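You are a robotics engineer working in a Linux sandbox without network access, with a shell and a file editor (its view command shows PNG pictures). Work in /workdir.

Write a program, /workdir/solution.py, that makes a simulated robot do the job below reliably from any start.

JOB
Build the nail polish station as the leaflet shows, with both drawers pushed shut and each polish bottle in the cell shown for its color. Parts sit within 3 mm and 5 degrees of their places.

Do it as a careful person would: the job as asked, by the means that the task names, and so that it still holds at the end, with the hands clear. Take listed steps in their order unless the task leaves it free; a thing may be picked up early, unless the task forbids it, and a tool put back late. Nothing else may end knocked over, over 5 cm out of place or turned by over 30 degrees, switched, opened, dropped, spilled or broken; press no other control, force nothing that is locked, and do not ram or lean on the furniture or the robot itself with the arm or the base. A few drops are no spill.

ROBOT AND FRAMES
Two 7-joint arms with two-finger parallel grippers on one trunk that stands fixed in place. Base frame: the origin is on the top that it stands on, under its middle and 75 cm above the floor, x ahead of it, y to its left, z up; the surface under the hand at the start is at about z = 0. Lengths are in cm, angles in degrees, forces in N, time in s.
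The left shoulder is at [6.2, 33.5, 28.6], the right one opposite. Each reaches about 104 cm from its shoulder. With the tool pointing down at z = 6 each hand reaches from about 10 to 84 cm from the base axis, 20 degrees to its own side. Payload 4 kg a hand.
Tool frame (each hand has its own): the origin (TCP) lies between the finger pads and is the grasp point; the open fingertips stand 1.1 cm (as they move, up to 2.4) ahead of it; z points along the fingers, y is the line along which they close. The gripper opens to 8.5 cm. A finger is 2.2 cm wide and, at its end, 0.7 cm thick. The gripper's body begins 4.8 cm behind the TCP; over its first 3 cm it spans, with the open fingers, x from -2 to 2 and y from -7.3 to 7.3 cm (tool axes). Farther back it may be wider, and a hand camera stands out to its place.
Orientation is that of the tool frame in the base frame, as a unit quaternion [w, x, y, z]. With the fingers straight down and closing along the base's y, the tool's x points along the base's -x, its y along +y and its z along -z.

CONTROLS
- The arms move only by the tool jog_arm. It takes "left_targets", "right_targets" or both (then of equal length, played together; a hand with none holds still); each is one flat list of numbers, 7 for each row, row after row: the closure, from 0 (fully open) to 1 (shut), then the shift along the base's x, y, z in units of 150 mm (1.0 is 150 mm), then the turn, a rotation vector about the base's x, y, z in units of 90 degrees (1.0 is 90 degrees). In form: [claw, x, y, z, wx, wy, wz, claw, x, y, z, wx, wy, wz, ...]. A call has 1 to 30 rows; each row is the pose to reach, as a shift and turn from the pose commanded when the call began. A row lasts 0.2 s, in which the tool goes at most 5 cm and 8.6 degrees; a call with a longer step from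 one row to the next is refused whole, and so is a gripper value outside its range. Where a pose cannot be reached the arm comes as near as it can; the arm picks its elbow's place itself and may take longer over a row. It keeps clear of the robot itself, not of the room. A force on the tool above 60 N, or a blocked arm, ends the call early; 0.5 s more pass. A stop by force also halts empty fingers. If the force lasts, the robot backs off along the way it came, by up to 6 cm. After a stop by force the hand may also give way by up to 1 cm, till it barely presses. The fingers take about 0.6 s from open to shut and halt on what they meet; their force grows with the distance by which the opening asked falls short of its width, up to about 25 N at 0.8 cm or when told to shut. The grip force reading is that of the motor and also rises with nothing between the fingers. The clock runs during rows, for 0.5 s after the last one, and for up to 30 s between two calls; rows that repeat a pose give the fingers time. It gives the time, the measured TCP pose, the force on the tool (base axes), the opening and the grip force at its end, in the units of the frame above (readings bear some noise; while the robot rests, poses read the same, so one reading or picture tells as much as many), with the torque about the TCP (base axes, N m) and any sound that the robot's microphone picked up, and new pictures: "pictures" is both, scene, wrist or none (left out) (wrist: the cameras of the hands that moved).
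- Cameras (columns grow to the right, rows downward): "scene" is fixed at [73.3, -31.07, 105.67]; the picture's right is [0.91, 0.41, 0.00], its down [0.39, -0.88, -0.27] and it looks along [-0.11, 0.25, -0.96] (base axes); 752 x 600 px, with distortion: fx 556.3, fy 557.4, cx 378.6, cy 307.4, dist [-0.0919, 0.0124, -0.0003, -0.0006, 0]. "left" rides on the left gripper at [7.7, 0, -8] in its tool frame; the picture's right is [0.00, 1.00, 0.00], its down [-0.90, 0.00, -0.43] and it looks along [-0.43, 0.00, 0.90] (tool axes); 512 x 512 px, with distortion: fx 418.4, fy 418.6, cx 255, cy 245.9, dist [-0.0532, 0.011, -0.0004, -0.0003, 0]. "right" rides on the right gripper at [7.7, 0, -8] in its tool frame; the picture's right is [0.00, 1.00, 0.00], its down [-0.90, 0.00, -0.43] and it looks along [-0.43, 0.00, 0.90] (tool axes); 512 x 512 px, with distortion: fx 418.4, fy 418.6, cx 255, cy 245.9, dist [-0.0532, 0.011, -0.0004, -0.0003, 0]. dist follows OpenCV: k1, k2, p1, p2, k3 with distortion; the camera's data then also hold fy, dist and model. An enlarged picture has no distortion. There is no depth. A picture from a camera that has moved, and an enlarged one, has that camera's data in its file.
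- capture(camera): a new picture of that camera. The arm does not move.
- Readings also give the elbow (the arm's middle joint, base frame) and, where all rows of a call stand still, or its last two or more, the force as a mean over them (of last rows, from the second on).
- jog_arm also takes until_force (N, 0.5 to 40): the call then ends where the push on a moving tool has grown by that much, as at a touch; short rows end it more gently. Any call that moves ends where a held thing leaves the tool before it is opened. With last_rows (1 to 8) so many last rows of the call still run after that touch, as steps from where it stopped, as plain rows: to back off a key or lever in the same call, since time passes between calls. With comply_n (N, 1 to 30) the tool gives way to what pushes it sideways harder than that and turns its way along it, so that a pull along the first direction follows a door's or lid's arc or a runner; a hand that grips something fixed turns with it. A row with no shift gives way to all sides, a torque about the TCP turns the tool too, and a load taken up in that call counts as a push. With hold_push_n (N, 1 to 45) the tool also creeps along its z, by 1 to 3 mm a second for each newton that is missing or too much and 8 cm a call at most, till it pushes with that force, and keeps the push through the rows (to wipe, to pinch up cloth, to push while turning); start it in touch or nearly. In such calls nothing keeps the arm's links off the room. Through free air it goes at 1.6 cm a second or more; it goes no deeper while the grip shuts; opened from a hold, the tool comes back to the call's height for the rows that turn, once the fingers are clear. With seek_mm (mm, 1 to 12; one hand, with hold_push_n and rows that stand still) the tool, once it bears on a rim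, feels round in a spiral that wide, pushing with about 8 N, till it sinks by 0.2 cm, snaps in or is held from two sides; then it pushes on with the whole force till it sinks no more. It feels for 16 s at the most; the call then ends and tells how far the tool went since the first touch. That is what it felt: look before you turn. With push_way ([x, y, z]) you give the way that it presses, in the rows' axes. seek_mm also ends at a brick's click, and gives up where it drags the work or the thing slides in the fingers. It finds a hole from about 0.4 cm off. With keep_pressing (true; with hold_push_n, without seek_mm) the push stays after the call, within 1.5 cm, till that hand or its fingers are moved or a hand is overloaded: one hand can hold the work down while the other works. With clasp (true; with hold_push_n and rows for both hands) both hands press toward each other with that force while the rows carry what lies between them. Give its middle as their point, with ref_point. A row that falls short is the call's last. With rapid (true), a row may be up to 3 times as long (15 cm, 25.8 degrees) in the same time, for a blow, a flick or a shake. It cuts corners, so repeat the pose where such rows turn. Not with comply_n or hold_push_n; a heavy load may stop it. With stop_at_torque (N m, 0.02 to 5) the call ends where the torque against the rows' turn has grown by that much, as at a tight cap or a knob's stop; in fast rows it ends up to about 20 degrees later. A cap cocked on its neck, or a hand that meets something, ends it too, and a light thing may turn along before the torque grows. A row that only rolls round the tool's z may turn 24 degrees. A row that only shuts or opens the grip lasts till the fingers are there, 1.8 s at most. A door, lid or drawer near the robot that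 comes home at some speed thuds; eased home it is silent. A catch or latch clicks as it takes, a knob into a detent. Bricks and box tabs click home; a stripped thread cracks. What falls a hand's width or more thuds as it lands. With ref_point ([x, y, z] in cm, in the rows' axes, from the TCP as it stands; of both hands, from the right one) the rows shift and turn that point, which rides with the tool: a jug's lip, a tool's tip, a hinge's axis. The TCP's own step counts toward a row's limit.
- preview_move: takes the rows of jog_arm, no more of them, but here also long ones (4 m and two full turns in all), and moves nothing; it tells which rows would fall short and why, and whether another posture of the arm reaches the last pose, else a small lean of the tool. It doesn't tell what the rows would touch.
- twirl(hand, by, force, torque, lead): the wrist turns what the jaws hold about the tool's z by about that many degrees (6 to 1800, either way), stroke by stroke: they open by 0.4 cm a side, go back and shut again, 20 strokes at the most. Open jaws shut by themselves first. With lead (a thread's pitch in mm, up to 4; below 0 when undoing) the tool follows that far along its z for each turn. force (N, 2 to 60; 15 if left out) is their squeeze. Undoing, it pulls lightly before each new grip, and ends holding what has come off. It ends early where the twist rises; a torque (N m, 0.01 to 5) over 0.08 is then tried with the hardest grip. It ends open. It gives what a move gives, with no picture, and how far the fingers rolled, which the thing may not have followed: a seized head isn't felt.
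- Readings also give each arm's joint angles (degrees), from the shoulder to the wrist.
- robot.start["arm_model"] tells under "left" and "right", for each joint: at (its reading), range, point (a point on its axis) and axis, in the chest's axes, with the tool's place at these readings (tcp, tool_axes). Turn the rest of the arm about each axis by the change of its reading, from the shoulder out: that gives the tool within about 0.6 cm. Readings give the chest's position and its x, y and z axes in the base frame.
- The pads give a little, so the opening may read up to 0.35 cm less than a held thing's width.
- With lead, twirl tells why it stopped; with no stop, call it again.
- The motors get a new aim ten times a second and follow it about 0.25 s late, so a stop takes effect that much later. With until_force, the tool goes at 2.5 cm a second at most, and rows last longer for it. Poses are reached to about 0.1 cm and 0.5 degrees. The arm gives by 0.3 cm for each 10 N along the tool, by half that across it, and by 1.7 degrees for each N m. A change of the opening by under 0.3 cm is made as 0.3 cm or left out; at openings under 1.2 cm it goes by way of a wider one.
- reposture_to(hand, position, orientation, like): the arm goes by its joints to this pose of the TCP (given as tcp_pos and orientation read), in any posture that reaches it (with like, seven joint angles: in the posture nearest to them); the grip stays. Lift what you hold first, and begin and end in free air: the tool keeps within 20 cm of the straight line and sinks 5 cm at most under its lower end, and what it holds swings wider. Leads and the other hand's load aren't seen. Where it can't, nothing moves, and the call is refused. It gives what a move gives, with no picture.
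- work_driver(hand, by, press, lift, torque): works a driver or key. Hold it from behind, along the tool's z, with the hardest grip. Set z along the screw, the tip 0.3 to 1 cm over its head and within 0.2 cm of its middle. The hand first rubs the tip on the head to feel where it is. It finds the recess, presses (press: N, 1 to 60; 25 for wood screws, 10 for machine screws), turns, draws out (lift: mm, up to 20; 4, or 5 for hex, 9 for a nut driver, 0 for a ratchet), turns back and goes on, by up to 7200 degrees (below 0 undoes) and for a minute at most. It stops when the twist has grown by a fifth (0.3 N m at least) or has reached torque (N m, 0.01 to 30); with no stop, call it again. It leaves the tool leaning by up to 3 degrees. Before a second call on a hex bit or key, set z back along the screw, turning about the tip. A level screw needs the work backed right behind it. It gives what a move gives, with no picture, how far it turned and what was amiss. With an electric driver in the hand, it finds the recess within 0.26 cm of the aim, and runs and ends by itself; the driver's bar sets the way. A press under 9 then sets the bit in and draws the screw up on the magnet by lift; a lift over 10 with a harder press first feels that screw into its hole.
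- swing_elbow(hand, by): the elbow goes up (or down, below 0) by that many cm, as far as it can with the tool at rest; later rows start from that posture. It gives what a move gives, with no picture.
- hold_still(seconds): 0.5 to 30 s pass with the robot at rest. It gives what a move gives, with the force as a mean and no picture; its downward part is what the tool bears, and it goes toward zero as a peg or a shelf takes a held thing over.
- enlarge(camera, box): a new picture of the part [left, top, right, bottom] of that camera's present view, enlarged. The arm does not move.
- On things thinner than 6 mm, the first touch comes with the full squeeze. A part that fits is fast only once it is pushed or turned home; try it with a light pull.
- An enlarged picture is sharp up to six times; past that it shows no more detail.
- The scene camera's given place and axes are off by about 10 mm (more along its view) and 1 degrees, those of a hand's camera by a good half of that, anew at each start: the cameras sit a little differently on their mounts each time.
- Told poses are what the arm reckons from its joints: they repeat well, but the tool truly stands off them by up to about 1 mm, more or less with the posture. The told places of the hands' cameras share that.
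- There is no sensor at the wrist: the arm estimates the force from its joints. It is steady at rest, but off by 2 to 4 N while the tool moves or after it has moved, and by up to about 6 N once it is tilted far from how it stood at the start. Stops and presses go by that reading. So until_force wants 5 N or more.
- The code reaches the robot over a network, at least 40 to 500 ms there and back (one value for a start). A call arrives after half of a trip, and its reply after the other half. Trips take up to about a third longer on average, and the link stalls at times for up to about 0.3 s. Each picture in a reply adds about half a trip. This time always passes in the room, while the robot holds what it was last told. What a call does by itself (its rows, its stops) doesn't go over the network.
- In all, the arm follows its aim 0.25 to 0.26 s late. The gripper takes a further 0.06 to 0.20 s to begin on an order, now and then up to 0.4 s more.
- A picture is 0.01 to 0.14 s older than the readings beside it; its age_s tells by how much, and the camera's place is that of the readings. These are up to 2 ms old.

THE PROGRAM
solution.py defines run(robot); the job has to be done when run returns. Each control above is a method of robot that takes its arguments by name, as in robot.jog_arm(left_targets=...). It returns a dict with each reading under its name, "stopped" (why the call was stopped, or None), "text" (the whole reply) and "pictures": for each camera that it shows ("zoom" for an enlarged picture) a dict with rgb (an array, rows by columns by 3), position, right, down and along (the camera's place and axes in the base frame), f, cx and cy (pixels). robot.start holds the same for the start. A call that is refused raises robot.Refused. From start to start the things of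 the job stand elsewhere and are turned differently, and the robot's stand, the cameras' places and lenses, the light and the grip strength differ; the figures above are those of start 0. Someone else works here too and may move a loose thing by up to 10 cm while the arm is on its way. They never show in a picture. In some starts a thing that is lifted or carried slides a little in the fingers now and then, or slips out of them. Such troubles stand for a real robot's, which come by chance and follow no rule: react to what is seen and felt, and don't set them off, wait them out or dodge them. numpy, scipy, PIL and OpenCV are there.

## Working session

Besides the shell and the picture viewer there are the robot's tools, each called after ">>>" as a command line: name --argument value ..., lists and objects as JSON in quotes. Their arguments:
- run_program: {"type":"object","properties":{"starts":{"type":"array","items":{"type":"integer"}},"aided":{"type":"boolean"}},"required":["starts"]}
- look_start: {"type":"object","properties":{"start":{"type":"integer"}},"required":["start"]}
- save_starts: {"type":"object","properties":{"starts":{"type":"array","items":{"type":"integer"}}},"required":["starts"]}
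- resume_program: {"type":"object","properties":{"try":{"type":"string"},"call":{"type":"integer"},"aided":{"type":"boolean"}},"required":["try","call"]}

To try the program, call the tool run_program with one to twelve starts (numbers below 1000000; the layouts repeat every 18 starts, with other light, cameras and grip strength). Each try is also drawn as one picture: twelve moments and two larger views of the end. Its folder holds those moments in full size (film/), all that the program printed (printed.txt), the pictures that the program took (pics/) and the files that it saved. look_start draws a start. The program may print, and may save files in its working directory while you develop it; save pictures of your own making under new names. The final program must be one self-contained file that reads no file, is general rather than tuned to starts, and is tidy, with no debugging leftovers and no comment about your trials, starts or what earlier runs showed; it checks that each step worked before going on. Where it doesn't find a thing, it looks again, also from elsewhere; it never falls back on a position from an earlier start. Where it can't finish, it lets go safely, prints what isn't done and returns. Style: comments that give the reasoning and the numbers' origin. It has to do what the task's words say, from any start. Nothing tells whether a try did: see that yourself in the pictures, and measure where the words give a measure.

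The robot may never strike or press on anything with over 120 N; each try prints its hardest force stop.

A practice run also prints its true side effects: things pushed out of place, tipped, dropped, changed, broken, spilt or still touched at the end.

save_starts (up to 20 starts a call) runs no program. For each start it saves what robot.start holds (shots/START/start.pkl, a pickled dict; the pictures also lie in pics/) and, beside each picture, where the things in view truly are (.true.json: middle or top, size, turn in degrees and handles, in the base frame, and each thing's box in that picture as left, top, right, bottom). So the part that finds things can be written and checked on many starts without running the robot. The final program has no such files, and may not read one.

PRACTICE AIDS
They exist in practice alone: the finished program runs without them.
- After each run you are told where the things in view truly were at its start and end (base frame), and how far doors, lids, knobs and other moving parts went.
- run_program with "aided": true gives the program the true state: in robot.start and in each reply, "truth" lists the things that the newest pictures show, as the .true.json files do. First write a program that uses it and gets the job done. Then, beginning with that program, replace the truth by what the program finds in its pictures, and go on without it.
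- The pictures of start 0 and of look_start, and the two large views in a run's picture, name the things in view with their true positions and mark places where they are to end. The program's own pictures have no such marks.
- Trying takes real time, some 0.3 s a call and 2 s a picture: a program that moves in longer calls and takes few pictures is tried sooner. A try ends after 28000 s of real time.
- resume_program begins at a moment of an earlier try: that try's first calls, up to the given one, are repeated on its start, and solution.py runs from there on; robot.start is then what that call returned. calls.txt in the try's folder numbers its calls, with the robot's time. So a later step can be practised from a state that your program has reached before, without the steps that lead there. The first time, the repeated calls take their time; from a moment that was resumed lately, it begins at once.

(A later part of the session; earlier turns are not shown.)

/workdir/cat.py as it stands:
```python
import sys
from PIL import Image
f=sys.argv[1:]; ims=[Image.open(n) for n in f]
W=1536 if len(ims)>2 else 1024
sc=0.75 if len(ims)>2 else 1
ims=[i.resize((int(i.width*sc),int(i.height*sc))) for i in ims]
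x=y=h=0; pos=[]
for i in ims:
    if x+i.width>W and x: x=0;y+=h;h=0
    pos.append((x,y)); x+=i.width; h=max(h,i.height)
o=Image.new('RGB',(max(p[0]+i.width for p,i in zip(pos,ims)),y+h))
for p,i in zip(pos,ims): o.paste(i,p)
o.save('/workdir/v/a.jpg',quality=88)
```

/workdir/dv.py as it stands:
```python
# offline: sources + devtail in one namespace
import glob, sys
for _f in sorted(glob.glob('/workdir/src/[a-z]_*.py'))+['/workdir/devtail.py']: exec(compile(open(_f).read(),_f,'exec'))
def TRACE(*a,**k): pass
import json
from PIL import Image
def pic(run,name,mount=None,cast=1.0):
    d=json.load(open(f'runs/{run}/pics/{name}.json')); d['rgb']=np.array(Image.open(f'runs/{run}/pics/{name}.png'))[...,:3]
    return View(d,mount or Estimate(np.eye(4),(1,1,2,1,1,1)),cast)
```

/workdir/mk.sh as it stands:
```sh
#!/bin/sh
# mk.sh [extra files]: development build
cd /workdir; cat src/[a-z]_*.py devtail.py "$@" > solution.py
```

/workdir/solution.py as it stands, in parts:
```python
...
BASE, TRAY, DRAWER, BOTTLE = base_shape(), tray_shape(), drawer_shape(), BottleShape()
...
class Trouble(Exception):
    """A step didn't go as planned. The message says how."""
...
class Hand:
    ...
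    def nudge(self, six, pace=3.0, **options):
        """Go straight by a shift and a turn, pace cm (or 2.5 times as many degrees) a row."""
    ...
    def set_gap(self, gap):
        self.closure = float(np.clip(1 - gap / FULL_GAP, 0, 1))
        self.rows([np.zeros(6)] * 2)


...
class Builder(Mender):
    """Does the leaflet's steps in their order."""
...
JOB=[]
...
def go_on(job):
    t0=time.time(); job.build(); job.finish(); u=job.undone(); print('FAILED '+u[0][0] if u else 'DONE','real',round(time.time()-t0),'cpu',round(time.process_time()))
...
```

View /workdir/v/a.jpg

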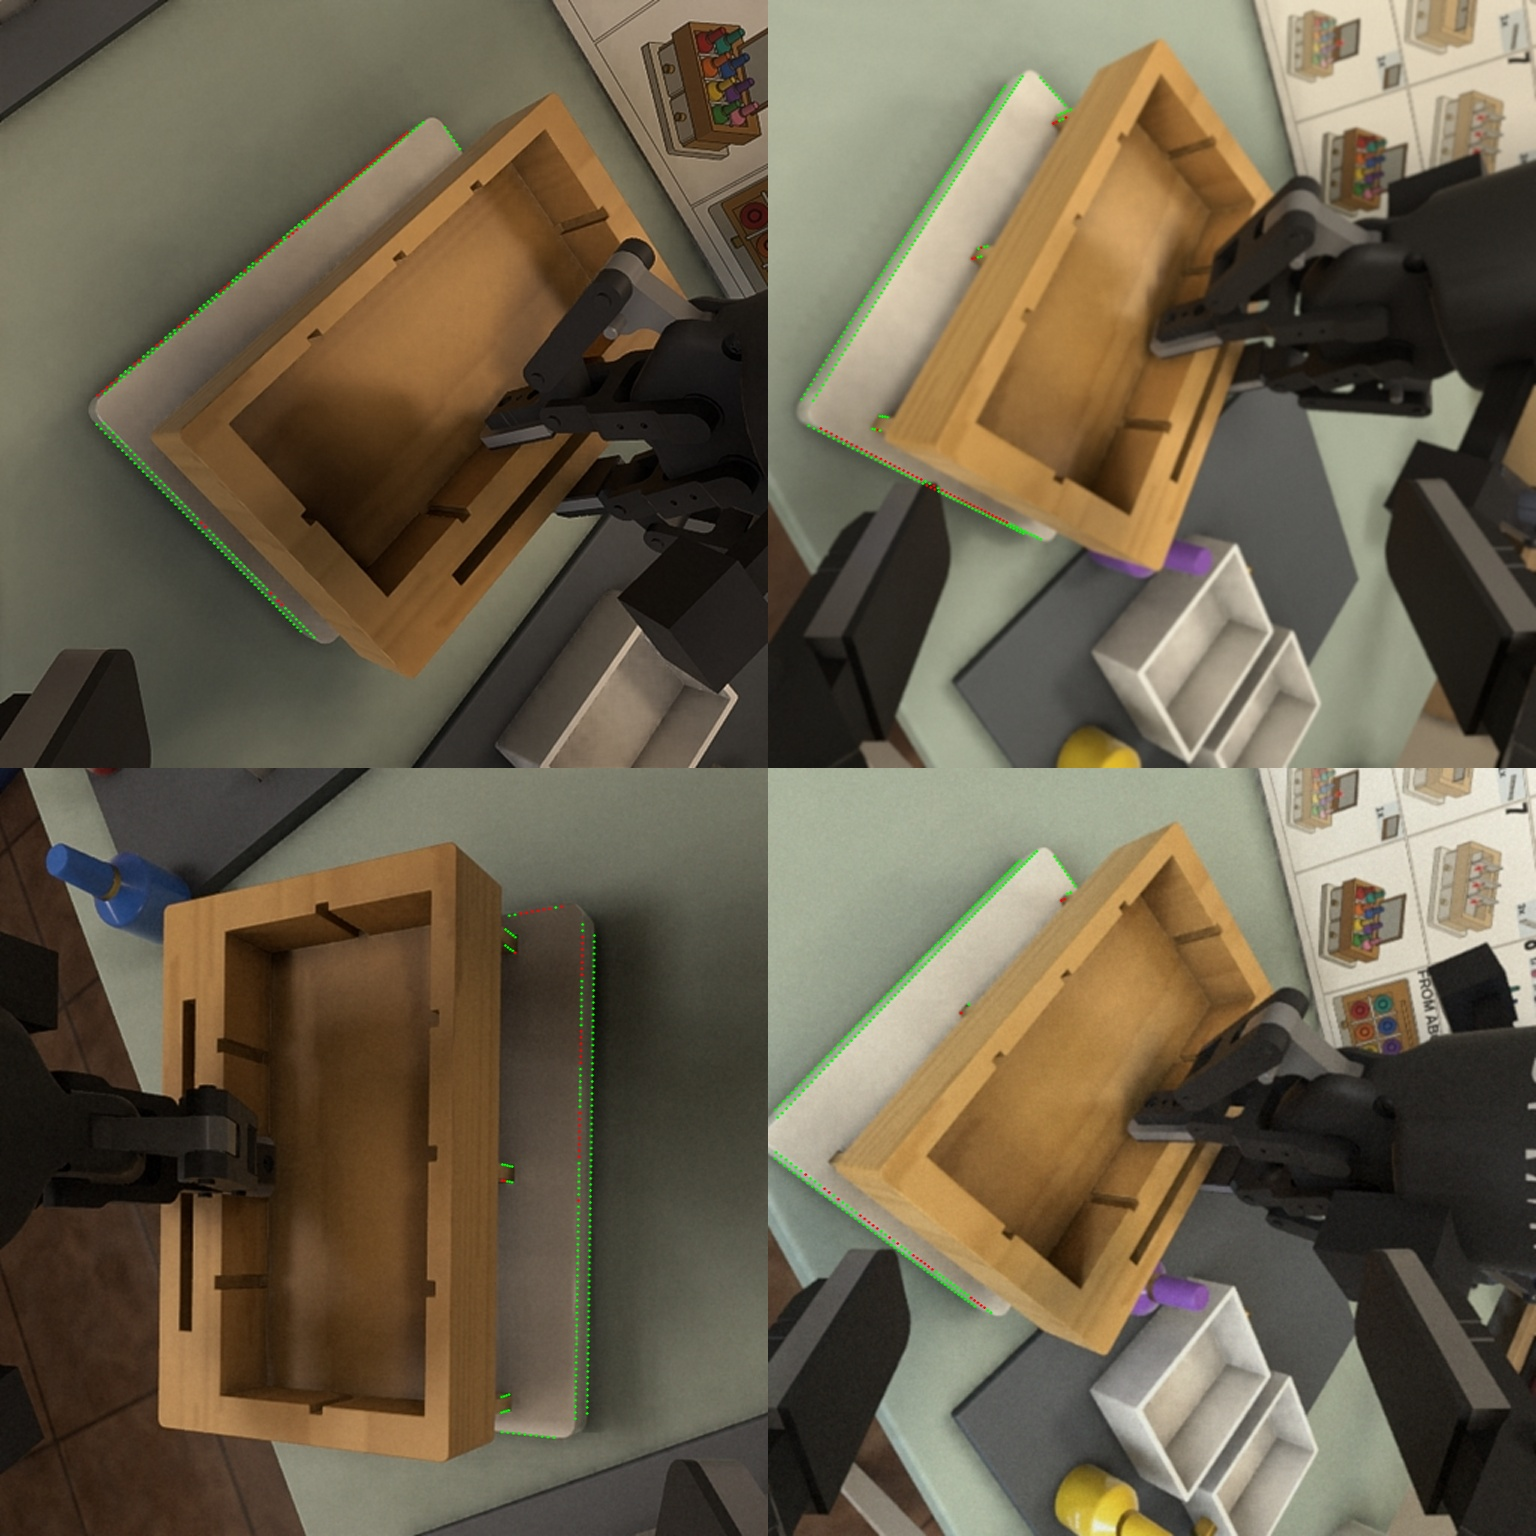

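```bash
cd /workdir; for d in runs/03[2-5]_*; do grep -H "left the tool" $d/printed.txt | sed 's/: the \(left\|right\) arm was stopped: stopped/ /; s/(.*//; s/runs.//; s/.printed.txt//'; done; grep -h "STOP" runs/03[45]_*/trace.txt | awk '{print $5}' | sort | uniq -c
```

```text
032_start29:the middle divider  in row 6 
032_start31:the purple bottle  in row 2 
034_start22:the long divider  in row 5 
034_start22:the left divider  in row 5 
034_start22:the teal bottle  in row 6 
034_start22:the red bottle  in row 6 
034_start29:the orange bottle  in row 5 
034_start39:the red bottle  in row 7 
034_start47:the left panel  in row 5 
035_start22:the right divider  in row 6 
035_start35:the teal bottle  in row 5 
035_start39:the tray  in row 5 
035_start55:the mirror  in row 7 
035_start56:the mirror  in row 5 
     12 lift/move/line/nudge/rows
```

```bash
cd /workdir; cat > stress.py <<'E'
def FUMBLE(job,hand):
    t=hand.held
    if not getattr(t,'fumbled',0) and RNG[0].random()<(0.15 if t.shape is BOTTLE else 0.3):
        hand.nudge((0,0,-RNG[0].uniform(0,2.5)))
        t.fumbled=1; hand.set_gap(hand.grip.width+0.6); raise Trouble('(dropped)')
RNG=[]
def run(robot):
    RNG.append(np.random.default_rng(int(robot.start['pictures']['scene']['rgb'].sum())))
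    job=Builder(robot); JOB.append(job); go_on(job)
E
./mk.sh stress.py; python -c "import ast;ast.parse(open('solution.py').read())"; rm -rf src_036; cp -r src src_036
```

```text
(no output)
```

>>> run_program --starts '[57,58,59,62,63,65,66,68,70,71,72,73]'

```text
start 57: the program ran to its end; ended at 1847 s after 809 calls; force stops 0; side effects: none; picture: runs/036_start57/film.png
truly, at the start (base frame, cm): station base middle [56.3, 2.7, 0.9], turned -71.0 degrees; short panel middle [81.2, -29.1, 3.1], turned 135.0 degrees; short panel middle [75.5, -23.5, 3.1], turned 135.0 degrees; short panel middle [69.9, -17.8, 3.1], turned 135.0 degrees; long panel middle [68.2, -27.9, 3.1], turned 135.0 degrees; bamboo tray middle [19.0, 6.2, 2.8], turned -138.0 degrees; small drawer middle [38.7, 13.2, 2.7], turned 135.0 degrees; small drawer middle [30.2, 21.7, 2.7], turned 135.0 degrees; long divider middle [65.4, -30.8, 1.9], turned 135.0 degrees; short divider middle [78.3, -26.3, 1.9], turned 135.0 degrees; short divider middle [72.7, -20.6, 1.9], turned 135.0 degrees; short divider middle [67.0, -15.0, 1.9], turned 135.0 degrees; polish bottle middle [79.8, -12.7, 4.8], turned -165.0 degrees; polish bottle middle [22.7, 33.2, 1.7], turned -143.0 degrees; polish bottle middle [43.5, 22.3, 4.4], turned 135.0 degrees; polish bottle middle [91.5, -25.2, 3.6], turned -129.0 degrees
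truly, at the end (base frame, cm): station base middle [56.3, 2.7, 0.9], turned -71.0 degrees; long panel middle [61.6, 4.6, 3.5], turned 109.0 degrees; bamboo tray middle [57.0, 3.0, 7.8], turned -71.0 degrees; small drawer middle [57.3, -1.6, 3.7], turned -71.0 degrees; small drawer middle [54.4, 6.7, 3.7], turned -71.0 degrees; long divider middle [56.0, 2.6, 8.3], turned 109.0 degrees; short divider middle [57.4, -1.4, 8.3], turned 109.0 degrees; short divider middle [56.0, 2.7, 8.3], turned 109.0 degrees; short divider middle [54.6, 6.7, 8.3], turned 109.0 degrees; polish bottle middle [51.9, 8.0, 10.4], turned -115.0 degrees; polish bottle middle [53.3, 4.0, 10.4], turned 30.0 degrees; polish bottle middle [54.8, 0.0, 10.4], turned 139.0 degrees; polish bottle middle [56.2, -4.0, 10.4], turned -65.0 degrees; polish bottle middle [56.0, 9.4, 10.4], turned 114.0 degrees; polish bottle middle [57.4, 5.3, 10.4], turned 72.0 degrees; polish bottle middle [58.8, 1.3, 10.4], turned 145.0 degrees
the middle panel: (dropped)
the left panel: (dropped)
the long panel: (dropped)
the second drawer: (dropped)
the purple bottle: (dropped)
the orange bottle: no grip on the orange bottle suits both where it is and where it goes
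DONE real 2873 cpu 274

start 58: the program ran to its end; ended at 1567 s after 854 calls; force stops 0; side effects: none; picture: runs/036_start58/film.png
truly, at the start (base frame, cm): station base middle [48.8, -5.1, 0.9], turned 25.0 degrees; short panel middle [81.2, -29.1, 3.1], turned 135.0 degrees; short panel middle [75.5, -23.5, 3.1], turned 135.0 degrees; short panel middle [69.9, -17.8, 3.1], turned 135.0 degrees; long panel middle [68.2, -27.9, 3.1], turned 135.0 degrees; bamboo tray middle [14.7, 7.8, 2.8], turned -47.0 degrees; small drawer middle [35.3, 11.8, 2.7], turned -101.0 degrees; small drawer middle [24.4, 27.9, 2.5], turned -142.0 degrees; long divider middle [65.4, -30.8, 1.9], turned 135.0 degrees; short divider middle [78.3, -26.3, 1.9], turned 135.0 degrees; short divider middle [72.7, -20.6, 1.9], turned 135.0 degrees; short divider middle [67.0, -15.0, 1.9], turned 135.0 degrees; polish bottle middle [76.7, -9.8, 4.8], turned -130.0 degrees; polish bottle middle [32.2, 32.6, 4.4], turned -41.0 degrees; polish bottle middle [45.4, 23.9, 4.4], turned -152.0 degrees; polish bottle middle [83.7, -34.2, 3.6], turned 99.0 degrees
truly, at the end (base frame, cm): station base middle [46.8, -4.4, 0.9], turned 25.0 degrees; short panel middle [54.7, -0.5, 3.5], turned -155.0 degrees; bamboo tray middle [46.6, -3.8, 7.8], turned 25.0 degrees; small drawer middle [43.0, -6.7, 3.7], turned 25.0 degrees; small drawer middle [50.9, -2.9, 3.7], turned 25.0 degrees; long divider middle [47.1, -4.7, 8.3], turned -155.0 degrees; short divider middle [50.9, -2.8, 8.3], turned -155.0 degrees; short divider middle [47.1, -4.6, 8.3], turned -155.0 degrees; short divider middle [43.2, -6.5, 8.3], turned -155.0 degrees; polish bottle middle [42.2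, -9.2, 10.4], turned -164.0 degrees; polish bottle middle [46.1, -7.4, 10.4], turned 154.0 degrees; polish bottle middle [49.9, -5.6, 10.4], turned -157.0 degrees; polish bottle middle [53.7, -3.9, 10.4], turned -100.0 degrees; polish bottle middle [40.5, -5.5, 10.4], turned -171.0 degrees; polish bottle middle [44.4, -3.6, 10.4], turned 13.0 degrees; polish bottle middle [48.1, -1.8, 10.4], turned 145.0 degrees
the middle panel: (dropped)
the right panel: (dropped)
the second drawer: no grip on the drawer suits both where it is and where it goes
the second drawer: (dropped)
the second drawer: no grip on the drawer suits both where it is and where it goes
the right divider: (dropped)
the pink bottle: (dropped)
the orange bottle: (dropped)
the mirror: (dropped)
DONE real 2463 cpu 275

start 59: the program ran to its end; ended at 1553 s after 779 calls; force stops 0; side effects: none; picture: runs/036_start59/film.png
truly, at the start (base frame, cm): station base middle [47.6, -3.5, 0.9], turned 91.0 degrees; short panel middle [51.8, -43.0, 3.1], turned 90.0 degrees; short panel middle [51.8, -35.0, 3.1], turned 90.0 degrees; short panel middle [51.8, -27.0, 3.1], turned 90.0 degrees; long panel middle [43.5, -33.0, 3.1], turned 90.0 degrees; bamboo tray middle [35.7, 32.4, 2.8], turned -102.0 degrees; small drawer middle [51.7, 17.0, 2.7], turned 90.0 degrees; small drawer middle [51.7, 29.0, 2.7], turned 90.0 degrees; long divider middle [39.5, -33.0, 1.9], turned 90.0 degrees; short divider middle [51.8, -39.0, 1.9], turned 90.0 degrees; short divider middle [51.8, -31.0, 1.9], turned 90.0 degrees; short divider middle [51.8, -23.0, 1.9], turned 90.0 degrees; polish bottle middle [61.2, -30.0, 4.8], turned 90.0 degrees; polish bottle middle [64.2, 32.6, 4.4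], turned 94.0 degrees; polish bottle middle [59.0, 39.1, 3.6], turned 140.0 degrees; polish bottle middle [61.2, -42.0, 4.8], turned 90.0 degrees
truly, at the end (base frame, cm): station base middle [47.4, -3.5, 0.9], turned 91.0 degrees; short panel middle [47.0, 5.3, 3.5], turned 91.0 degrees; short panel middle [47.5, -12.3, 3.5], turned 91.0 degrees; short panel middle [47.3, -3.5, 3.5], turned 91.0 degrees; bamboo tray middle [46.8, -3.5, 7.8], turned 91.0 degrees; small drawer middle [47.8, 0.9, 3.7], turned 91.0 degrees; small drawer middle [48.0, -7.9, 3.7], turned 91.0 degrees; long divider middle [47.8, -3.4, 8.3], turned 91.0 degrees; short divider middle [47.8, 0.8, 8.3], turned 91.0 degrees; short divider middle [47.8, -3.4, 8.3], turned 91.0 degrees; short divider middle [47.9, -7.7, 8.3], turned 91.0 degrees; polish bottle middle [50.1, -9.7, 10.4], turned 106.0 degrees; polish bottle middle [49.9, -5.5, 10.4], turned 51.0 degrees; polish bottle middle [49.9, -1.2, 10.4], turned 142.0 degrees; polish bottle middle [49.8, 3.0, 10.4], turned 167.0 degrees; polish bottle middle [45.8, -9.9, 10.4], turned -157.0 degrees
the long panel: (dropped)
the second drawer: no grip on the drawer suits both where it is and where it goes
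the blue bottle: (dropped)
the pink bottle: (dropped)
the mirror: (dropped)
DONE real 2448 cpu 282

start 62: the program ran to its end; ended at 1508 s after 832 calls; force stops 0; side effects: none; picture: runs/036_start62/film.png
truly, at the start (base frame, cm): station base middle [47.3, -4.5, 0.9], turned -37.0 degrees; short panel middle [51.8, -43.0, 3.1], turned 90.0 degrees; short panel middle [51.8, -35.0, 3.1], turned 90.0 degrees; short panel middle [51.8, -27.0, 3.1], turned 90.0 degrees; long panel middle [43.5, -33.0, 3.1], turned 90.0 degrees; bamboo tray middle [36.3, 30.6, 2.8], turned -90.0 degrees; small drawer middle [51.4, 16.6, 2.7], turned 89.0 degrees; small drawer middle [51.5, 28.6, 2.7], turned 89.0 degrees; long divider middle [39.5, -33.0, 1.9], turned 90.0 degrees; short divider middle [51.8, -39.0, 1.9], turned 90.0 degrees; short divider middle [51.8, -31.0, 1.9], turned 90.0 degrees; short divider middle [51.8, -23.0, 1.9], turned 90.0 degrees; polish bottle middle [61.2, -30.0, 4.8], turned 90.0 degrees; polish bottle middle [61.4, 31.4, 4.4], turned 89.0 degrees; polish bottle middle [49.6, 39.4, 3.6], turned -178.0 degrees; polish bottle middle [48.9, -52.5, 1.7], turned -180.0 degrees
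truly, at the end (base frame, cm): station base middle [47.3, -4.5, 0.9], turned -37.0 degrees; short panel middle [54.5, -9.6, 3.5], turned 143.0 degrees; long panel middle [50.7, 0.0, 3.5], turned 143.0 degrees; bamboo tray middle [47.8, -3.9, 7.8], turned -37.0 degrees; small drawer middle [50.6, -7.4, 3.7], turned -37.0 degrees; small drawer middle [43.6, -2.3, 3.7], turned -37.0 degrees; long divider middle [47.2, -4.7, 8.3], turned 143.0 degrees; short divider middle [50.5, -7.3, 8.3], turned 143.0 degrees; short divider middle [47.1, -4.7, 8.3], turned 143.0 degrees; short divider middle [43.8, -2.1, 8.3], turned 143.0 degrees; polish bottle middle [40.8, -2.6, 10.4], turned 143.0 degrees; polish bottle middle [44.2, -5.1, 10.4], turned 83.0 degrees; polish bottle middle [47.6, -7.7, 10.4], turned -166.0 degrees; polish bottle middle [51.0, -10.1, 10.4], turned 72.0 degrees; polish bottle middle [43.3, 0.8, 10.4], turned 47.0 degrees; polish bottle middle [46.8, -1.7, 10.4], turned -135.0 degrees
the tray: the left arm was stopped: stopped in row 5 (left hand): the held thing left the tool; the commanded pose is now the measured one
the tray: (dropped)
the long divider: (dropped)
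the left divider: (dropped)
the teal bottle: (dropped)
the yellow bottle: (dropped)
the mirror: (dropped)
DONE real 2336 cpu 268

start 63: the program ran to its end; ended at 1847 s after 904 calls; force stops 0; side effects: none; picture: runs/036_start63/film.png
truly, at the start (base frame, cm): station base middle [59.7, -4.0, 0.9], turned -145.0 degrees; short panel middle [81.2, -29.1, 3.1], turned 135.0 degrees; short panel middle [75.5, -23.5, 3.1], turned 135.0 degrees; short panel middle [69.9, -17.8, 3.1], turned 135.0 degrees; long panel middle [68.2, -27.9, 3.1], turned 135.0 degrees; bamboo tray middle [20.3, 10.8, 2.8], turned 137.0 degrees; small drawer middle [40.1, 12.3, 2.7], turned 56.0 degrees; small drawer middle [30.3, 22.0, 2.7], turned 134.0 degrees; long divider middle [65.4, -30.8, 1.9], turned 135.0 degrees; short divider middle [78.3, -26.3, 1.9], turned 135.0 degrees; short divider middle [72.7, -20.6, 1.9], turned 135.0 degrees; short divider middle [67.0, -15.0, 1.9], turned 135.0 degrees; polish bottle middle [80.7, -12.0, 4.8], turned 127.0 degrees; polish bottle middle [35.2, 31.0, 4.4], turned 134.0 degrees; polish bottle middle [43.9, 25.9, 4.4], turned -140.0 degrees; polish bottle middle [90.1, -22.6, 4.8], turned -168.0 degrees
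truly, at the end (base frame, cm): station base middle [59.7, -4.0, 0.9], turned -145.0 degrees; short panel middle [52.7, -9.1, 3.5], turned -145.0 degrees; short panel middle [67.1, 1.0, 3.5], turned -145.0 degrees; short panel middle [59.9, -4.1, 3.5], turned -145.0 degrees; bamboo tray middle [60.3, -4.5, 7.8], turned -145.0 degrees; small drawer middle [55.9, -6.1, 3.7], turned -145.0 degrees; small drawer middle [63.1, -1.1, 3.7], turned -145.0 degrees; long divider middle [59.7, -3.7, 8.3], turned -145.0 degrees; short divider middle [56.2, -6.1, 8.3], turned -145.0 degrees; short divider middle [59.7, -3.7, 8.3], turned -145.0 degrees; short divider middle [63.2, -1.3, 8.3], turned -145.0 degrees; polish bottle middle [63.7, 1.7, 10.4], turned 102.0 degrees; polish bottle middle [60.2, -0.8, 10.4], turned 76.0 degrees; polish bottle middle [56.8, -3.2, 10.4], turned -135.0 degrees; polish bottle middle [53.3, -5.6, 10.4], turned 167.0 degrees; polish bottle middle [66.1, -1.8, 10.4], turned -130.0 degrees
the left panel: (dropped)
the right panel: (dropped)
the right panel: no grip on the short panel suits both where it is and where it goes
the long panel: (dropped)
the first drawer: (dropped)
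the first drawer: (dropped)
the long divider: no grip on the long divider suits both where it is and where it goes
the long divider: (dropped)
the left divider: (dropped)
the teal bottle: the right arm was stopped: stopped in row 5 (right hand): the held thing left the tool; the commanded pose is now the measured one
the teal bottle: (dropped)
DONE real 2740 cpu 276

start 65: the program ran to its end; ended at 1433 s after 789 calls; force stops 0; side effects: none; picture: runs/036_start65/film.png
truly, at the start (base frame, cm): station base middle [44.7, 3.3, 0.9], turned -13.0 degrees; short panel middle [74.1, -22.1, 3.1], turned 135.0 degrees; short panel middle [68.4, -16.4, 3.1], turned 135.0 degrees; short panel middle [62.8, -10.7, 3.1], turned 135.0 degrees; long panel middle [61.2, -20.9, 3.1], turned 135.0 degrees; bamboo tray middle [17.8, 15.0, 2.8], turned 135.0 degrees; small drawer middle [31.6, 20.3, 2.7], turned 135.0 degrees; small drawer middle [23.1, 28.8, 2.7], turned 135.0 degrees; long divider middle [58.3, -23.7, 1.9], turned 135.0 degrees; short divider middle [71.3, -19.2, 1.9], turned 135.0 degrees; short divider middle [65.6, -13.6, 1.9], turned 135.0 degrees; short divider middle [60.0, -7.9, 1.9], turned 135.0 degrees; polish bottle middle [71.6, -6.2, 4.8], turned 135.0 degrees; polish bottle middle [27.9, 37.8, 4.4], turned 135.0 degrees; polish bottle middle [22.6, 42.7, 3.6], turned -109.0 degrees; polish bottle middle [82.5, -20.3, 3.6], turned -79.0 degrees
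truly, at the end (base frame, cm): station base middle [45.1, 4.7, 0.9], turned -13.0 degrees; short panel middle [53.8, 2.9, 3.5], turned 167.0 degrees; long panel middle [46.4, 10.1, 3.5], turned 167.0 degrees; bamboo tray middle [45.3, 5.4, 7.8], turned -13.0 degrees; small drawer middle [49.2, 3.3, 3.7], turned -13.0 degrees; small drawer middle [40.7, 5.3, 3.7], turned -13.0 degrees; long divider middle [45.1, 4.5, 8.3], turned 167.0 degrees; short divider middle [49.2, 3.5, 8.3], turned 167.0 degrees; short divider middle [45.1, 4.5, 8.3], turned 167.0 degrees; short divider middle [41.0, 5.5, 8.3], turned 167.0 degrees; polish bottle middle [38.5, 3.9, 10.4], turned -163.0 degrees; polish bottle middle [42.6, 2.9, 10.4], turned 62.0 degrees; polish bottle middle [46.7, 2.0, 10.4], turned -170.0 degrees; polish bottle middle [50.9, 1.1, 10.4], turned 9.0 degrees; polish bottle middle [39.4, 8.0, 10.4], turned 44.0 degrees; polish bottle middle [43.6, 7.0, 10.4], turned -163.0 degrees
the long divider: (dropped)
the left divider: (dropped)
the yellow bottle: (dropped)
the green bottle: (dropped)
DONE real 2283 cpu 255

start 66: the program ran to its end; ended at 1567 s after 840 calls; force stops 0; side effects: none; picture: runs/036_start66/film.png
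truly, at the start (base frame, cm): station base middle [52.5, -6.0, 0.9], turned -117.0 degrees; short panel middle [81.2, -29.1, 3.1], turned 135.0 degrees; short panel middle [75.5, -23.5, 3.1], turned 135.0 degrees; short panel middle [69.9, -17.8, 3.1], turned 135.0 degrees; long panel middle [68.2, -27.9, 3.1], turned 135.0 degrees; bamboo tray middle [24.2, 7.9, 2.8], turned 136.0 degrees; small drawer middle [37.9, 13.5, 2.7], turned 136.0 degrees; small drawer middle [29.2, 21.8, 2.7], turned 136.0 degrees; long divider middle [65.4, -30.8, 1.9], turned 135.0 degrees; short divider middle [78.3, -26.3, 1.9], turned 135.0 degrees; short divider middle [72.7, -20.6, 1.9], turned 135.0 degrees; short divider middle [67.0, -15.0, 1.9], turned 135.0 degrees; polish bottle middle [78.6, -13.3, 4.8], turned 135.0 degrees; polish bottle middle [35.1, 31.1, 4.4], turned 100.0 degrees; polish bottle middle [42.5, 24.2, 4.4], turned 14.0 degrees; polish bottle middle [92.6, -27.0, 3.6], turned 171.0 degrees
truly, at the end (base frame, cm): station base middle [52.5, -6.0, 0.9], turned -116.0 degrees; short panel middle [48.8, -13.9, 3.5], turned -117.0 degrees; short panel middle [56.6, 1.8, 3.5], turned -116.0 degrees; short panel middle [52.7, -6.1, 3.5], turned 64.0 degrees; bamboo tray middle [53.3, -6.3, 7.8], turned -117.0 degrees; small drawer middle [54.1, -1.9, 3.7], turned -116.0 degrees; small drawer middle [50.2, -9.8, 3.7], turned -117.0 degrees; long divider middle [52.4, -5.8, 8.3], turned 63.0 degrees; short divider middle [50.5, -9.6, 8.3], turned -117.0 degrees; short divider middle [52.4, -5.8, 8.3], turned -117.0 degrees; short divider middle [54.3, -2.0, 8.3], turned 63.0 degrees; polish bottle middle [53.3, 0.8, 10.4], turned 124.0 degrees; polish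 bottle middle [51.4, -3.0, 10.4], turned 55.0 degrees; polish bottle middle [49.6, -6.7, 10.4], turned -44.0 degrees; polish bottle middle [47.7, -10.5, 10.4], turned -172.0 degrees; polish bottle middle [57.2, -1.1, 10.4], turned -145.0 degrees
the left panel: (dropped)
the long panel: (dropped)
the left divider: (dropped)
the middle divider: (dropped)
the teal bottle: no grip on the teal bottle suits both where it is and where it goes
the teal bottle: the right arm was stopped: stopped in row 5 (right hand): the held thing left the tool; the commanded pose is now the measured one
the teal bottle: no grip on the teal bottle suits both where it is and where it goes
the purple bottle: (dropped)
the yellow bottle: (dropped)
DONE real 2431 cpu 250

start 68: the program ran to its end; ended at 1761 s after 893 calls; force stops 0; side effects: none; picture: runs/036_start68/film.png
truly, at the start (base frame, cm): station base middle [54.8, -6.7, 0.9], turned 23.0 degrees; short panel middle [51.8, -43.0, 3.1], turned 90.0 degrees; short panel middle [51.8, -35.0, 3.1], turned 90.0 degrees; short panel middle [51.8, -27.0, 3.1], turned 90.0 degrees; long panel middle [43.5, -33.0, 3.1], turned 90.0 degrees; bamboo tray middle [31.1, 30.6, 2.8], turned -18.0 degrees; small drawer middle [50.2, 18.2, 2.7], turned 93.0 degrees; small drawer middle [49.5, 30.2, 2.7], turned 93.0 degrees; long divider middle [39.5, -33.0, 1.9], turned 90.0 degrees; short divider middle [51.8, -39.0, 1.9], turned 90.0 degrees; short divider middle [51.8, -31.0, 1.9], turned 90.0 degrees; short divider middle [51.8, -23.0, 1.9], turned 90.0 degrees; polish bottle middle [61.2, -30.0, 4.8], turned 90.0 degrees; polish bottle middle [59.1, 33.7, 4.4], turned 93.0 degrees; polish bottle middle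 [62.3, 21.2, 4.4], turned 127.0 degrees; polish bottle middle [61.2, -42.0, 4.8], turned 90.0 degrees
truly, at the end (base frame, cm): station base middle [52.8, -2.2, 0.9], turned 14.0 degrees; bamboo tray middle [52.6, -1.5, 7.8], turned 13.0 degrees; small drawer middle [57.1, -1.6, 3.7], turned 14.0 degrees; small drawer middle [48.5, -3.7, 3.7], turned 14.0 degrees; long divider middle [52.9, -2.5, 8.3], turned -167.0 degrees; short divider middle [57.0, -1.5, 8.3], turned -167.0 degrees; short divider middle [52.9, -2.5, 8.3], turned -167.0 degrees; short divider middle [48.7, -3.5, 8.3], turned -167.0 degrees; polish bottle middle [61.2, -30.0, 4.8], turned 90.0 degrees; polish bottle middle [59.1, 33.7, 4.4], turned 93.0 degrees; polish bottle middle [62.3, 21.2, 4.4], turned 127.0 degrees; polish bottle middle [61.2, -42.0, 4.8], turned 90.0 degrees; polish bottle middle [46.2, -1.9, 10.4], turned 91.0 degrees; polish bottle middle [50.3, -0.9, 10.4], turned 179.0 degrees; polish bottle middle [64.3, 6.5, 1.7], turned -161.0 degrees; polish bottle middle [61.2, -36.0, 4.8], turned 90.0 degrees
the middle panel: (dropped)
the left panel: (dropped)
the tray: (dropped)
the right divider: (dropped)
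the purple bottle: no grip on the purple bottle suits both where it is and where it goes
the purple bottle: the purple bottle is never where it was last seen
the purple bottle: no grip on the purple bottle suits both where it is and where it goes
the purple bottle: the purple bottle is never where it was last seen
the purple bottle: no grip on the purple bottle suits both where it is and where it goes
the purple bottle: the purple bottle is never where it was last seen
the purple bottle: no grip on the purple bottle suits both where it is and where it goes
the purple bottle: the purple bottle is never where it was last seen
the purple bottle: no grip on the purple bottle suits both where it is and where it goes
the purple bottle: the purple bottle is never where it was last seen
FAILED the purple bottle real 2452 cpu 349

start 70: the program ran to its end; ended at 397 s after 218 calls; force stops 0; side effects: none; picture: runs/036_start70/film.png
truly, at the start (base frame, cm): station base middle [54.7, -2.4, 0.9], turned -18.0 degrees; short panel middle [81.2, -29.1, 3.1], turned 135.0 degrees; short panel middle [75.5, -23.5, 3.1], turned 135.0 degrees; short panel middle [69.9, -17.8, 3.1], turned 135.0 degrees; long panel middle [68.2, -27.9, 3.1], turned 135.0 degrees; bamboo tray middle [18.4, 6.8, 2.8], turned 44.0 degrees; small drawer middle [38.7, 13.2, 2.7], turned 135.0 degrees; small drawer middle [30.2, 21.7, 2.7], turned 135.0 degrees; long divider middle [65.4, -30.8, 1.9], turned 135.0 degrees; short divider middle [78.3, -26.3, 1.9], turned 135.0 degrees; short divider middle [72.7, -20.6, 1.9], turned 135.0 degrees; short divider middle [67.0, -15.0, 1.9], turned 135.0 degrees; polish bottle middle [78.6, -13.3, 4.8], turned 135.0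 degrees; polish bottle middle [29.6, 39.5, 1.7], turned -130.0 degrees; polish bottle middle [43.5, 22.3, 4.4], turned 135.0 degrees; polish bottle middle [88.0, -35.2, 1.7], turned -137.0 degrees
truly, at the end (base frame, cm): station base middle [53.7, -0.5, 0.9], turned -18.0 degrees; short panel middle [84.5, -27.6, 1.5], turned -14.0 degrees; short panel middle [45.4, 2.4, 3.5], turned 162.0 degrees; short panel middle [53.8, -0.3, 3.5], turned 162.0 degrees; long panel middle [68.2, -27.9, 3.1], turned 135.0 degrees; bamboo tray middle [18.4, 6.8, 2.8], turned 44.0 degrees; small drawer middle [38.7, 13.2, 2.7], turned 135.0 degrees; small drawer middle [30.2, 21.7, 2.7], turned 135.0 degrees; long divider middle [65.4, -30.8, 1.9], turned 135.0 degrees; short divider middle [78.3, -26.3, 1.9], turned 135.0 degrees; short divider middle [72.7, -20.6, 1.9], turned 135.0 degrees; short divider middle [67.0, -15.0, 1.9], turned 135.0 degrees; polish bottle middle [78.6, -13.3, 4.8], turned 135.0 degrees; polish bottle middle [29.6, 39.5, 1.7], turned -130.0 degrees; polish bottle middle [43.5, 22.3, 4.4], turned 135.0 degrees; polish bottle middle [88.0, -35.2, 1.7], turned -137.0 degrees
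the left panel: (dropped)
the right panel: (dropped)
the right panel: no grip on the short panel suits both where it is and where it goes
the right panel: the fingers cannot get at the short panel
the right panel: no grip on the short panel suits both where it is and where it goes
the right panel: the fingers cannot get at the short panel
the right panel: no grip on the short panel suits both where it is and where it goes
the right panel: the fingers cannot get at the short panel
the right panel: no grip on the short panel suits both where it is and where it goes
the right panel: the fingers cannot get at the short panel
the right panel: no grip on the short panel suits both where it is and where it goes
FAILED the right panel real 567 cpu 67

start 71: the program ran to its end; ended at 1941 s after 922 calls; force stops 0; side effects: none; picture: runs/036_start71/film.png
truly, at the start (base frame, cm): station base middle [49.5, -2.6, 0.9], turned 20.0 degrees; short panel middle [51.8, -43.0, 3.1], turned 90.0 degrees; short panel middle [51.8, -35.0, 3.1], turned 90.0 degrees; short panel middle [51.8, -27.0, 3.1], turned 90.0 degrees; long panel middle [43.5, -33.0, 3.1], turned 90.0 degrees; bamboo tray middle [38.2, 23.0, 2.8], turned 90.0 degrees; small drawer middle [51.7, 17.0, 2.7], turned 90.0 degrees; small drawer middle [52.3, 36.7, 2.6], turned 22.0 degrees; long divider middle [39.5, -33.0, 1.9], turned 90.0 degrees; short divider middle [51.8, -39.0, 1.9], turned 90.0 degrees; short divider middle [51.8, -31.0, 1.9], turned 90.0 degrees; short divider middle [51.8, -23.0, 1.9], turned 90.0 degrees; polish bottle middle [61.2, -30.0, 4.8], turned 90.0 degrees; polish bottle middle [61.5, 32.0, 4.4], turned 90.0 degrees; polish bottle middle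 [61.5, 20.0, 4.4], turned 90.0 degrees; polish bottle middle [43.2, -45.1, 4.8], turned 36.0 degrees
truly, at the end (base frame, cm): station base middle [49.0, -1.1, 0.9], turned 18.0 degrees; short panel middle [57.4, 1.8, 3.5], turned -162.0 degrees; bamboo tray middle [49.0, -0.4, 7.8], turned 18.0 degrees; small drawer middle [45.1, -2.9, 3.7], turned 18.0 degrees; small drawer middle [53.4, -0.1, 3.7], turned 18.0 degrees; long divider middle [49.3, -1.4, 8.3], turned -162.0 degrees; short divider middle [53.3, 0.0, 8.3], turned -162.0 degrees; short divider middle [49.3, -1.3, 8.3], turned -161.0 degrees; short divider middle [45.3, -2.7, 8.3], turned -162.0 degrees; polish bottle middle [43.9, -5.3, 10.4], turned 154.0 degrees; polish bottle middle [47.9, -4.0, 10.4], turned 63.0 degrees; polish bottle middle [51.9, -2.7, 10.4], turned 48.0 degrees; polish bottle middle [56.0, -1.3, 10.4], turned 99.0 degrees; polish bottle middle [42.6, -1.3, 10.4], turned 78.0 degrees; polish bottle middle [46.6, 0.0, 10.4], turned 66.0 degrees; polish bottle middle [50.6, 1.3, 10.4], turned 63.0 degrees
the left panel: (dropped)
the right panel: (dropped)
the long panel: (dropped)
the long panel: no grip on the long panel suits both where it is and where it goes
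the second drawer: no grip on the drawer suits both where it is and where it goes
the right divider: (dropped)
the blue bottle: no grip on the blue bottle suits both where it is and where it goes
the pink bottle: (dropped)
the mirror: (dropped)
DONE real 2905 cpu 285

start 72: the program ran to its end; ended at 1395 s after 745 calls; force stops 0; side effects: none; picture: runs/036_start72/film.png
truly, at the start (base frame, cm): station base middle [51.5, -2.4, 0.9], turned -82.0 degrees; short panel middle [51.8, -43.0, 3.1], turned 90.0 degrees; short panel middle [51.8, -35.0, 3.1], turned 90.0 degrees; short panel middle [51.8, -27.0, 3.1], turned 90.0 degrees; long panel middle [43.5, -33.0, 3.1], turned 90.0 degrees; bamboo tray middle [38.2, 23.0, 2.8], turned 90.0 degrees; small drawer middle [51.7, 17.0, 2.7], turned 90.0 degrees; small drawer middle [53.0, 36.6, 2.6], turned 6.0 degrees; long divider middle [39.5, -33.0, 1.9], turned 90.0 degrees; short divider middle [51.8, -39.0, 1.9], turned 90.0 degrees; short divider middle [51.8, -31.0, 1.9], turned 90.0 degrees; short divider middle [51.8, -23.0, 1.9], turned 90.0 degrees; polish bottle middle [61.1, -27.3, 4.8], turned -125.0 degrees; polish bottle middle [61.5, 32.0, 4.4], turned 90.0 degrees; polish bottle middle [61.5, 20.0, 4.4], turned 90.0 degrees; polish bottle middle [52.8, -49.7, 3.6], turned -80.0 degrees
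truly, at the end (base frame, cm): station base middle [51.5, -2.4, 0.9], turned -82.0 degrees; short panel middle [50.4, 6.3, 3.5], turned 98.0 degrees; long panel middle [57.0, -1.6, 3.5], turned 98.0 degrees; bamboo tray middle [52.3, -2.3, 7.8], turned -82.0 degrees; long divider middle [51.3, -2.4, 8.3], turned 98.0 degrees; short divider middle [52.0, -6.6, 8.3], turned 98.0 degrees; short divider middle [51.3, -2.4, 8.3], turned 99.0 degrees; short divider middle [50.7, 1.8, 8.3], turned 98.0 degrees; polish bottle middle [48.3, 3.5, 10.4], turned -57.0 degrees; polish bottle middle [48.9, -0.7, 10.4], turned 38.0 degrees; polish bottle middle [49.5, -4.7, 10.4], turned 84.0 degrees; polish bottle middle [50.2, -8.9, 10.4], turned -5.0 degrees; polish bottle middle [52.5, 4.2, 10.4], turned 53.0 degrees; polish bottle middle [53.1, 0.0, 10.4], turned -158.0 degrees; polish bottle middle [53.7, -4.2, 10.4], turned 64.0 degrees; polish bottle middle [54.4, -8.3, 10.4], turned 170.0 degrees
the right panel: (dropped)
the blue bottle: no grip on the blue bottle suits both where it is and where it goes
the mirror: (dropped)
DONE real 2247 cpu 250

start 73: the program ran to its end; ended at 1982 s after 854 calls; force stops 0; side effects: none; picture: runs/036_start73/film.png
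truly, at the start (base frame, cm): station base middle [48.9, -4.7, 0.9], turned 70.0 degrees; short panel middle [81.2, -29.1, 3.1], turned 135.0 degrees; short panel middle [75.5, -23.5, 3.1], turned 135.0 degrees; short panel middle [69.9, -17.8, 3.1], turned 135.0 degrees; long panel middle [68.2, -27.9, 3.1], turned 135.0 degrees; bamboo tray middle [24.7, 8.1, 2.8], turned 137.0 degrees; small drawer middle [38.4, 13.9, 2.7], turned 137.0 degrees; small drawer middle [29.6, 22.1, 2.7], turned 137.0 degrees; long divider middle [65.4, -30.8, 1.9], turned 135.0 degrees; short divider middle [78.3, -26.3, 1.9], turned 135.0 degrees; short divider middle [72.7, -20.6, 1.9], turned 135.0 degrees; short divider middle [67.0, -15.0, 1.9], turned 135.0 degrees; polish bottle middle [78.6, -13.3, 4.8], turned 135.0 degrees; polish bottle middle [36.4, 32.6, 4.4], turned -125.0 degrees; polish bottle middle [46.2, 20.0, 4.4], turned -32.0 degrees; polish bottle middle [81.4, -35.0, 3.6], turned 139.0 degrees
truly, at the end (base frame, cm): station base middle [47.4, -4.2, 0.9], turned 70.0 degrees; bamboo tray middle [46.9, -3.9, 7.8], turned 70.0 degrees; small drawer middle [46.3, -8.5, 3.7], turned 70.0 degrees; small drawer middle [49.4, -0.3, 3.7], turned 70.0 degrees; long divider middle [47.8, -4.3, 8.3], turned 70.0 degrees; short divider middle [49.3, -0.3, 8.3], turned -111.0 degrees; short divider middle [47.9, -4.3, 8.3], turned -110.0 degrees; short divider middle [46.4, -8.3, 8.3], turned 69.0 degrees; polish bottle middle [47.7, -10.9, 10.4], turned 115.0 degrees; polish bottle middle [49.1, -7.0, 10.4], turned 170.0 degrees; polish bottle middle [50.5, -3.1, 10.4], turned -97.0 degrees; polish bottle middle [52.1, 1.0, 10.4], turned 119.0 degrees; polish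 bottle middle [43.7, -9.5, 10.4], turned 104.0 degrees; polish bottle middle [45.2, -5.5, 10.4], turned 140.0 degrees; polish bottle middle [46.6, -1.6, 10.4], turned 3.0 degrees; polish bottle middle [48.1, 2.3, 10.4], turned 175.0 degrees
the long panel: (dropped)
the first drawer: (dropped)
the right divider: (dropped)
the teal bottle: no grip on the teal bottle suits both where it is and where it goes
the blue bottle: (dropped)
the blue bottle: no grip on the blue bottle suits both where it is and where it goes
the purple bottle: no grip on the purple bottle suits both where it is and where it goes
the purple bottle: (dropped)
the purple bottle: no grip on the purple bottle suits both where it is and where it goes
the mirror: (dropped)
DONE real 2969 cpu 302
```

```bash
cd /workdir; grep -n "purple\|trouble" runs/036_start68/trace.txt | cut -d: -f2- | cut -c1-170 | head -60
```

```text
52 c42 t93 bottle purple bottle 0.0 0.57 0.62
53 c42 t93 bottle purple bottle 90.0 0.53 0.49
54 c42 t93 bottle purple bottle 90.0 0.86 0.93
55 c43 t93 bottle purple bottle 0.0 0.56 0.63
56 c43 t93 bottle purple bottle 90.0 0.54 0.24
57 c43 t93 bottle purple bottle 90.0 0.87 0.98
69 c55 t128 trouble  (dropped)
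70 c55 t128 CK  trouble
120 c124 t255 trouble  (dropped)
121 c124 t255 CK  trouble
223 c243 t468 trouble  (dropped)
224 c243 t468 CK  trouble
401 c471 t883 trouble  (dropped)
402 c471 t883 CK  trouble
498 c578 t1070 trouble  no grip on the purple bottle suits both where it is and where it goes
499 c578 t1070 CK  trouble
500 c578 t1070 plan purple bottle left [0.86 0 3.6 -69.28 -69.28 69.28] 4.23
501 c584 t1102 bottle purple bottle 0.0 0.43 0.27
502 c584 t1102 bottle purple bottle 90.0 0.44 0.3
503 c584 t1102 bottle purple bottle 90.0 0.67 0.98
504 c584 t1102 bottle purple bottle 89.63 0.67 0.98
505 c584 t1102 refit purple bottle True
506 c584 t1102 approach purple bottle 0.09 0.57
507 c586 t1104 refit purple bottle False
508 c589 t1112 bottle purple bottle 0.0 0.57 0.6
509 c589 t1112 bottle purple bottle 90.0 0.53 0.56
510 c589 t1112 bottle purple bottle 90.0 0.87 0.96
511 c590 t1112 bottle purple bottle 0.0 0.56 0.63
512 c590 t1112 bottle purple bottle 90.0 0.54 0.23
513 c590 t1112 bottle purple bottle 90.0 0.87 0.97
514 c590 t1112 plan purple bottle left [0.86 0 3.6 -69.28 -69.28 69.28] 4.27
515 c594 t1121 bottle purple bottle 0.0 0.43 0.25
516 c594 t1121 bottle purple bottle 90.0 0.45 0.33
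517 c594 t1121 bottle purple bottle 90.0 0.67 0.99
518 c594 t1121 bottle purple bottle 89.63 0.67 1.0
519 c594 t1121 refit purple bottle True
520 c594 t1121 approach purple bottle 0.1 0.52
521 c596 t1124 refit purple bottle False
522 c599 t1131 bottle purple bottle 0.0 0.58 0.54
523 c599 t1131 bottle purple bottle 90.0 0.53 0.48
524 c599 t1131 bottle purple bottle 90.0 0.86 0.97
525 c600 t1131 bottle purple bottle 0.0 0.56 0.67
526 c600 t1131 bottle purple bottle 90.0 0.54 0.26
527 c600 t1131 bottle purple bottle 90.0 0.87 0.97
528 c600 t1131 plan purple bottle left [0.86 0 3.6 -69.28 -69.28 69.28] 4.27
529 c604 t1142 bottle purple bottle 0.0 0.43 0.26
530 c604 t1142 bottle purple bottle 90.0 0.45 0.33
531 c604 t1142 bottle purple bottle 90.0 0.69 0.94
532 c604 t1142 bottle purple bottle 89.55 0.69 0.95
533 c604 t1142 refit purple bottle True
534 c604 t1142 approach purple bottle 0.07 0.35
535 c606 t1144 refit purple bottle False
536 c609 t1151 bottle purple bottle 0.0 0.58 0.6
537 c609 t1151 bottle purple bottle 90.0 0.54 0.5
538 c609 t1151 bottle purple bottle 90.0 0.86 0.96
539 c610 t1151 bottle purple bottle 0.0 0.56 0.61
540 c610 t1151 bottle purple bottle 90.0 0.54 0.21
541 c610 t1151 bottle purple bottle 90.0 0.87 0.99
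542 c610 t1151 plan purple bottle left [0.86 0 3.6 -69.28 -69.28 69.28] 4.27
543 c614 t1162 bottle purple bottle 0.0 0.42 0.24
```

```bash
cd /workdir; tail -42 runs/036_start70/trace.txt | cut -c1-170 | head -30; cat dbg.py; cat t20.py
```

```text
142 c150 t288 approach short panel 0.05 0.06
143 c153 t293 grip short panel 0.6 0.6
144 c157 t297 trouble  (dropped)
145 c157 t297 CK  trouble
146 c163 t311 settle base 0.96 833
147 c172 t323 plate short panel [81.45 -26.88 2.01 -1.1 -0.56 65.94] [0.5 0.69 0.24]
148 c172 t323 plate short panel [82 -26.35 1.23 79.31 51.54 51.25] [1 1 1]
149 c172 t323 plate short panel [86.94 -28.54 1.19 -78.63 -51.16 51.45] [1 1 1]
150 c173 t323 trouble  no grip on the short panel suits both where it is and where it goes
151 c173 t323 CK  trouble
152 c174 t323 trouble  the fingers cannot get at the short panel
153 c174 t323 CK  trouble
154 c177 t334 settle base 0.95 833
155 c183 t341 plate short panel [87.12 -28.94 -1.49 -2.84 1.33 65.76] [0.68 0.4 0.44]
156 c183 t341 plate short panel [81.96 -26.35 1.22 -56.41 86.96 -86.09] [0.98 1 1]
157 c183 t341 plate short panel [86.9 -28.54 1.17 56.11 -86.01 -86.9] [0.98 1 1]
158 c184 t341 trouble  no grip on the short panel suits both where it is and where it goes
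159 c184 t341 CK  trouble
160 c185 t341 trouble  the fingers cannot get at the short panel
161 c185 t341 CK  trouble
162 c188 t350 settle base 0.96 833
163 c194 t357 plate short panel [86.45 -30.62 -1.47 2.82 -10.61 -113.87] [0.41 0.6 0.54]
164 c194 t357 plate short panel [86.9 -28.54 1.17 56.12 -86.06 -86.92] [0.98 0.99 1]
165 c194 t357 plate short panel [81.97 -26.34 1.2 -56.35 86.97 -86.12] [0.98 0.99 1]
166 c195 t357 trouble  no grip on the short panel suits both where it is and where it goes
167 c195 t357 CK  trouble
168 c196 t357 trouble  the fingers cannot get at the short panel
169 c196 t357 CK  trouble
170 c199 t366 settle base 0.97 833
171 c205 t373 plate short panel [86.79 -29.85 -1.93 5.18 -9.07 -113.71] [0.43 0.53 0.6]
exec(open('dv.py').read())
def why(body,things):
    points,radii=body.points(0.6,10); n=len(points)//len(body.tools); out=[]
    k=np.argmin(points[:,2]-radii); out.append(((points[:,2]-radii)[k],'table',k))
    for t in things:
        d=box_distance(points,t.pose,t.shape.boxes)-radii; k=d.argmin(); out.append((d[k],t.name,k))
    return ['%s %.2f pose%d at %s'%(nm,d,k//n,np.round(apply(inverse(body.tools[k//n]),points[k]),1)) for d,nm,k in sorted(out)[:2]]
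exec(open('dbg.py').read())
def diag(job,thing,ways,n=8):
    others=job.standing(thing); placing=job.placer(thing,ways,others); out=[]
    for least,hand,grip,runs in job.picks(thing):
        if not np.isfinite(least): continue
        for k in np.flatnonzero(np.isfinite(runs[2]))[:24]:
            b=Body(hand,runs[1][k],runs[0][k],grip.opening); out.append((b.from_things(others,1.0),hand,grip,k,b,runs))
    for room,hand,grip,k,b,runs in sorted(out,key=lambda e:-e[0])[:n]:
        print(hand.name,to_vector(grip.tool),k,'%.1f'%runs[2][k],why(b,others)[0],'place',np.round(placing(hand,grip,inverse(grip.tool),runs[1][k,-1])[0],1))
def ins_ways(part,anchor,seat,depth,clear): return anchor.pose@np.array([[raised(t,clear),raised(t,depth),t] for t in twins(part.shape,seat)])
if __name__=='__main__':
  for run,c in (('029_start10',331),('029_start12',328)):
    job,_=undump(f'runs/{run}/ck_{c}.pkl'); t=job.plates[4]; ways=ins_ways(t,job.tray,shift(0,GROOVE_Y,WELL_FLOOR),3,6.5)
    print(run); diag(job,t,ways,6)
    t0=time.time(); print('plan',job.plan(t,ways),'handover',job.plan_handover(t,ways),time.time()-t0)
```

```bash
cd /workdir; python cat.py runs/036_start68/tr/505_*.jpg runs/036_start68/tr/507_*.jpg runs/036_start70/tr/148_*.jpg runs/036_start70/tr/150_*.jpg
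```

```text
(no output)
```

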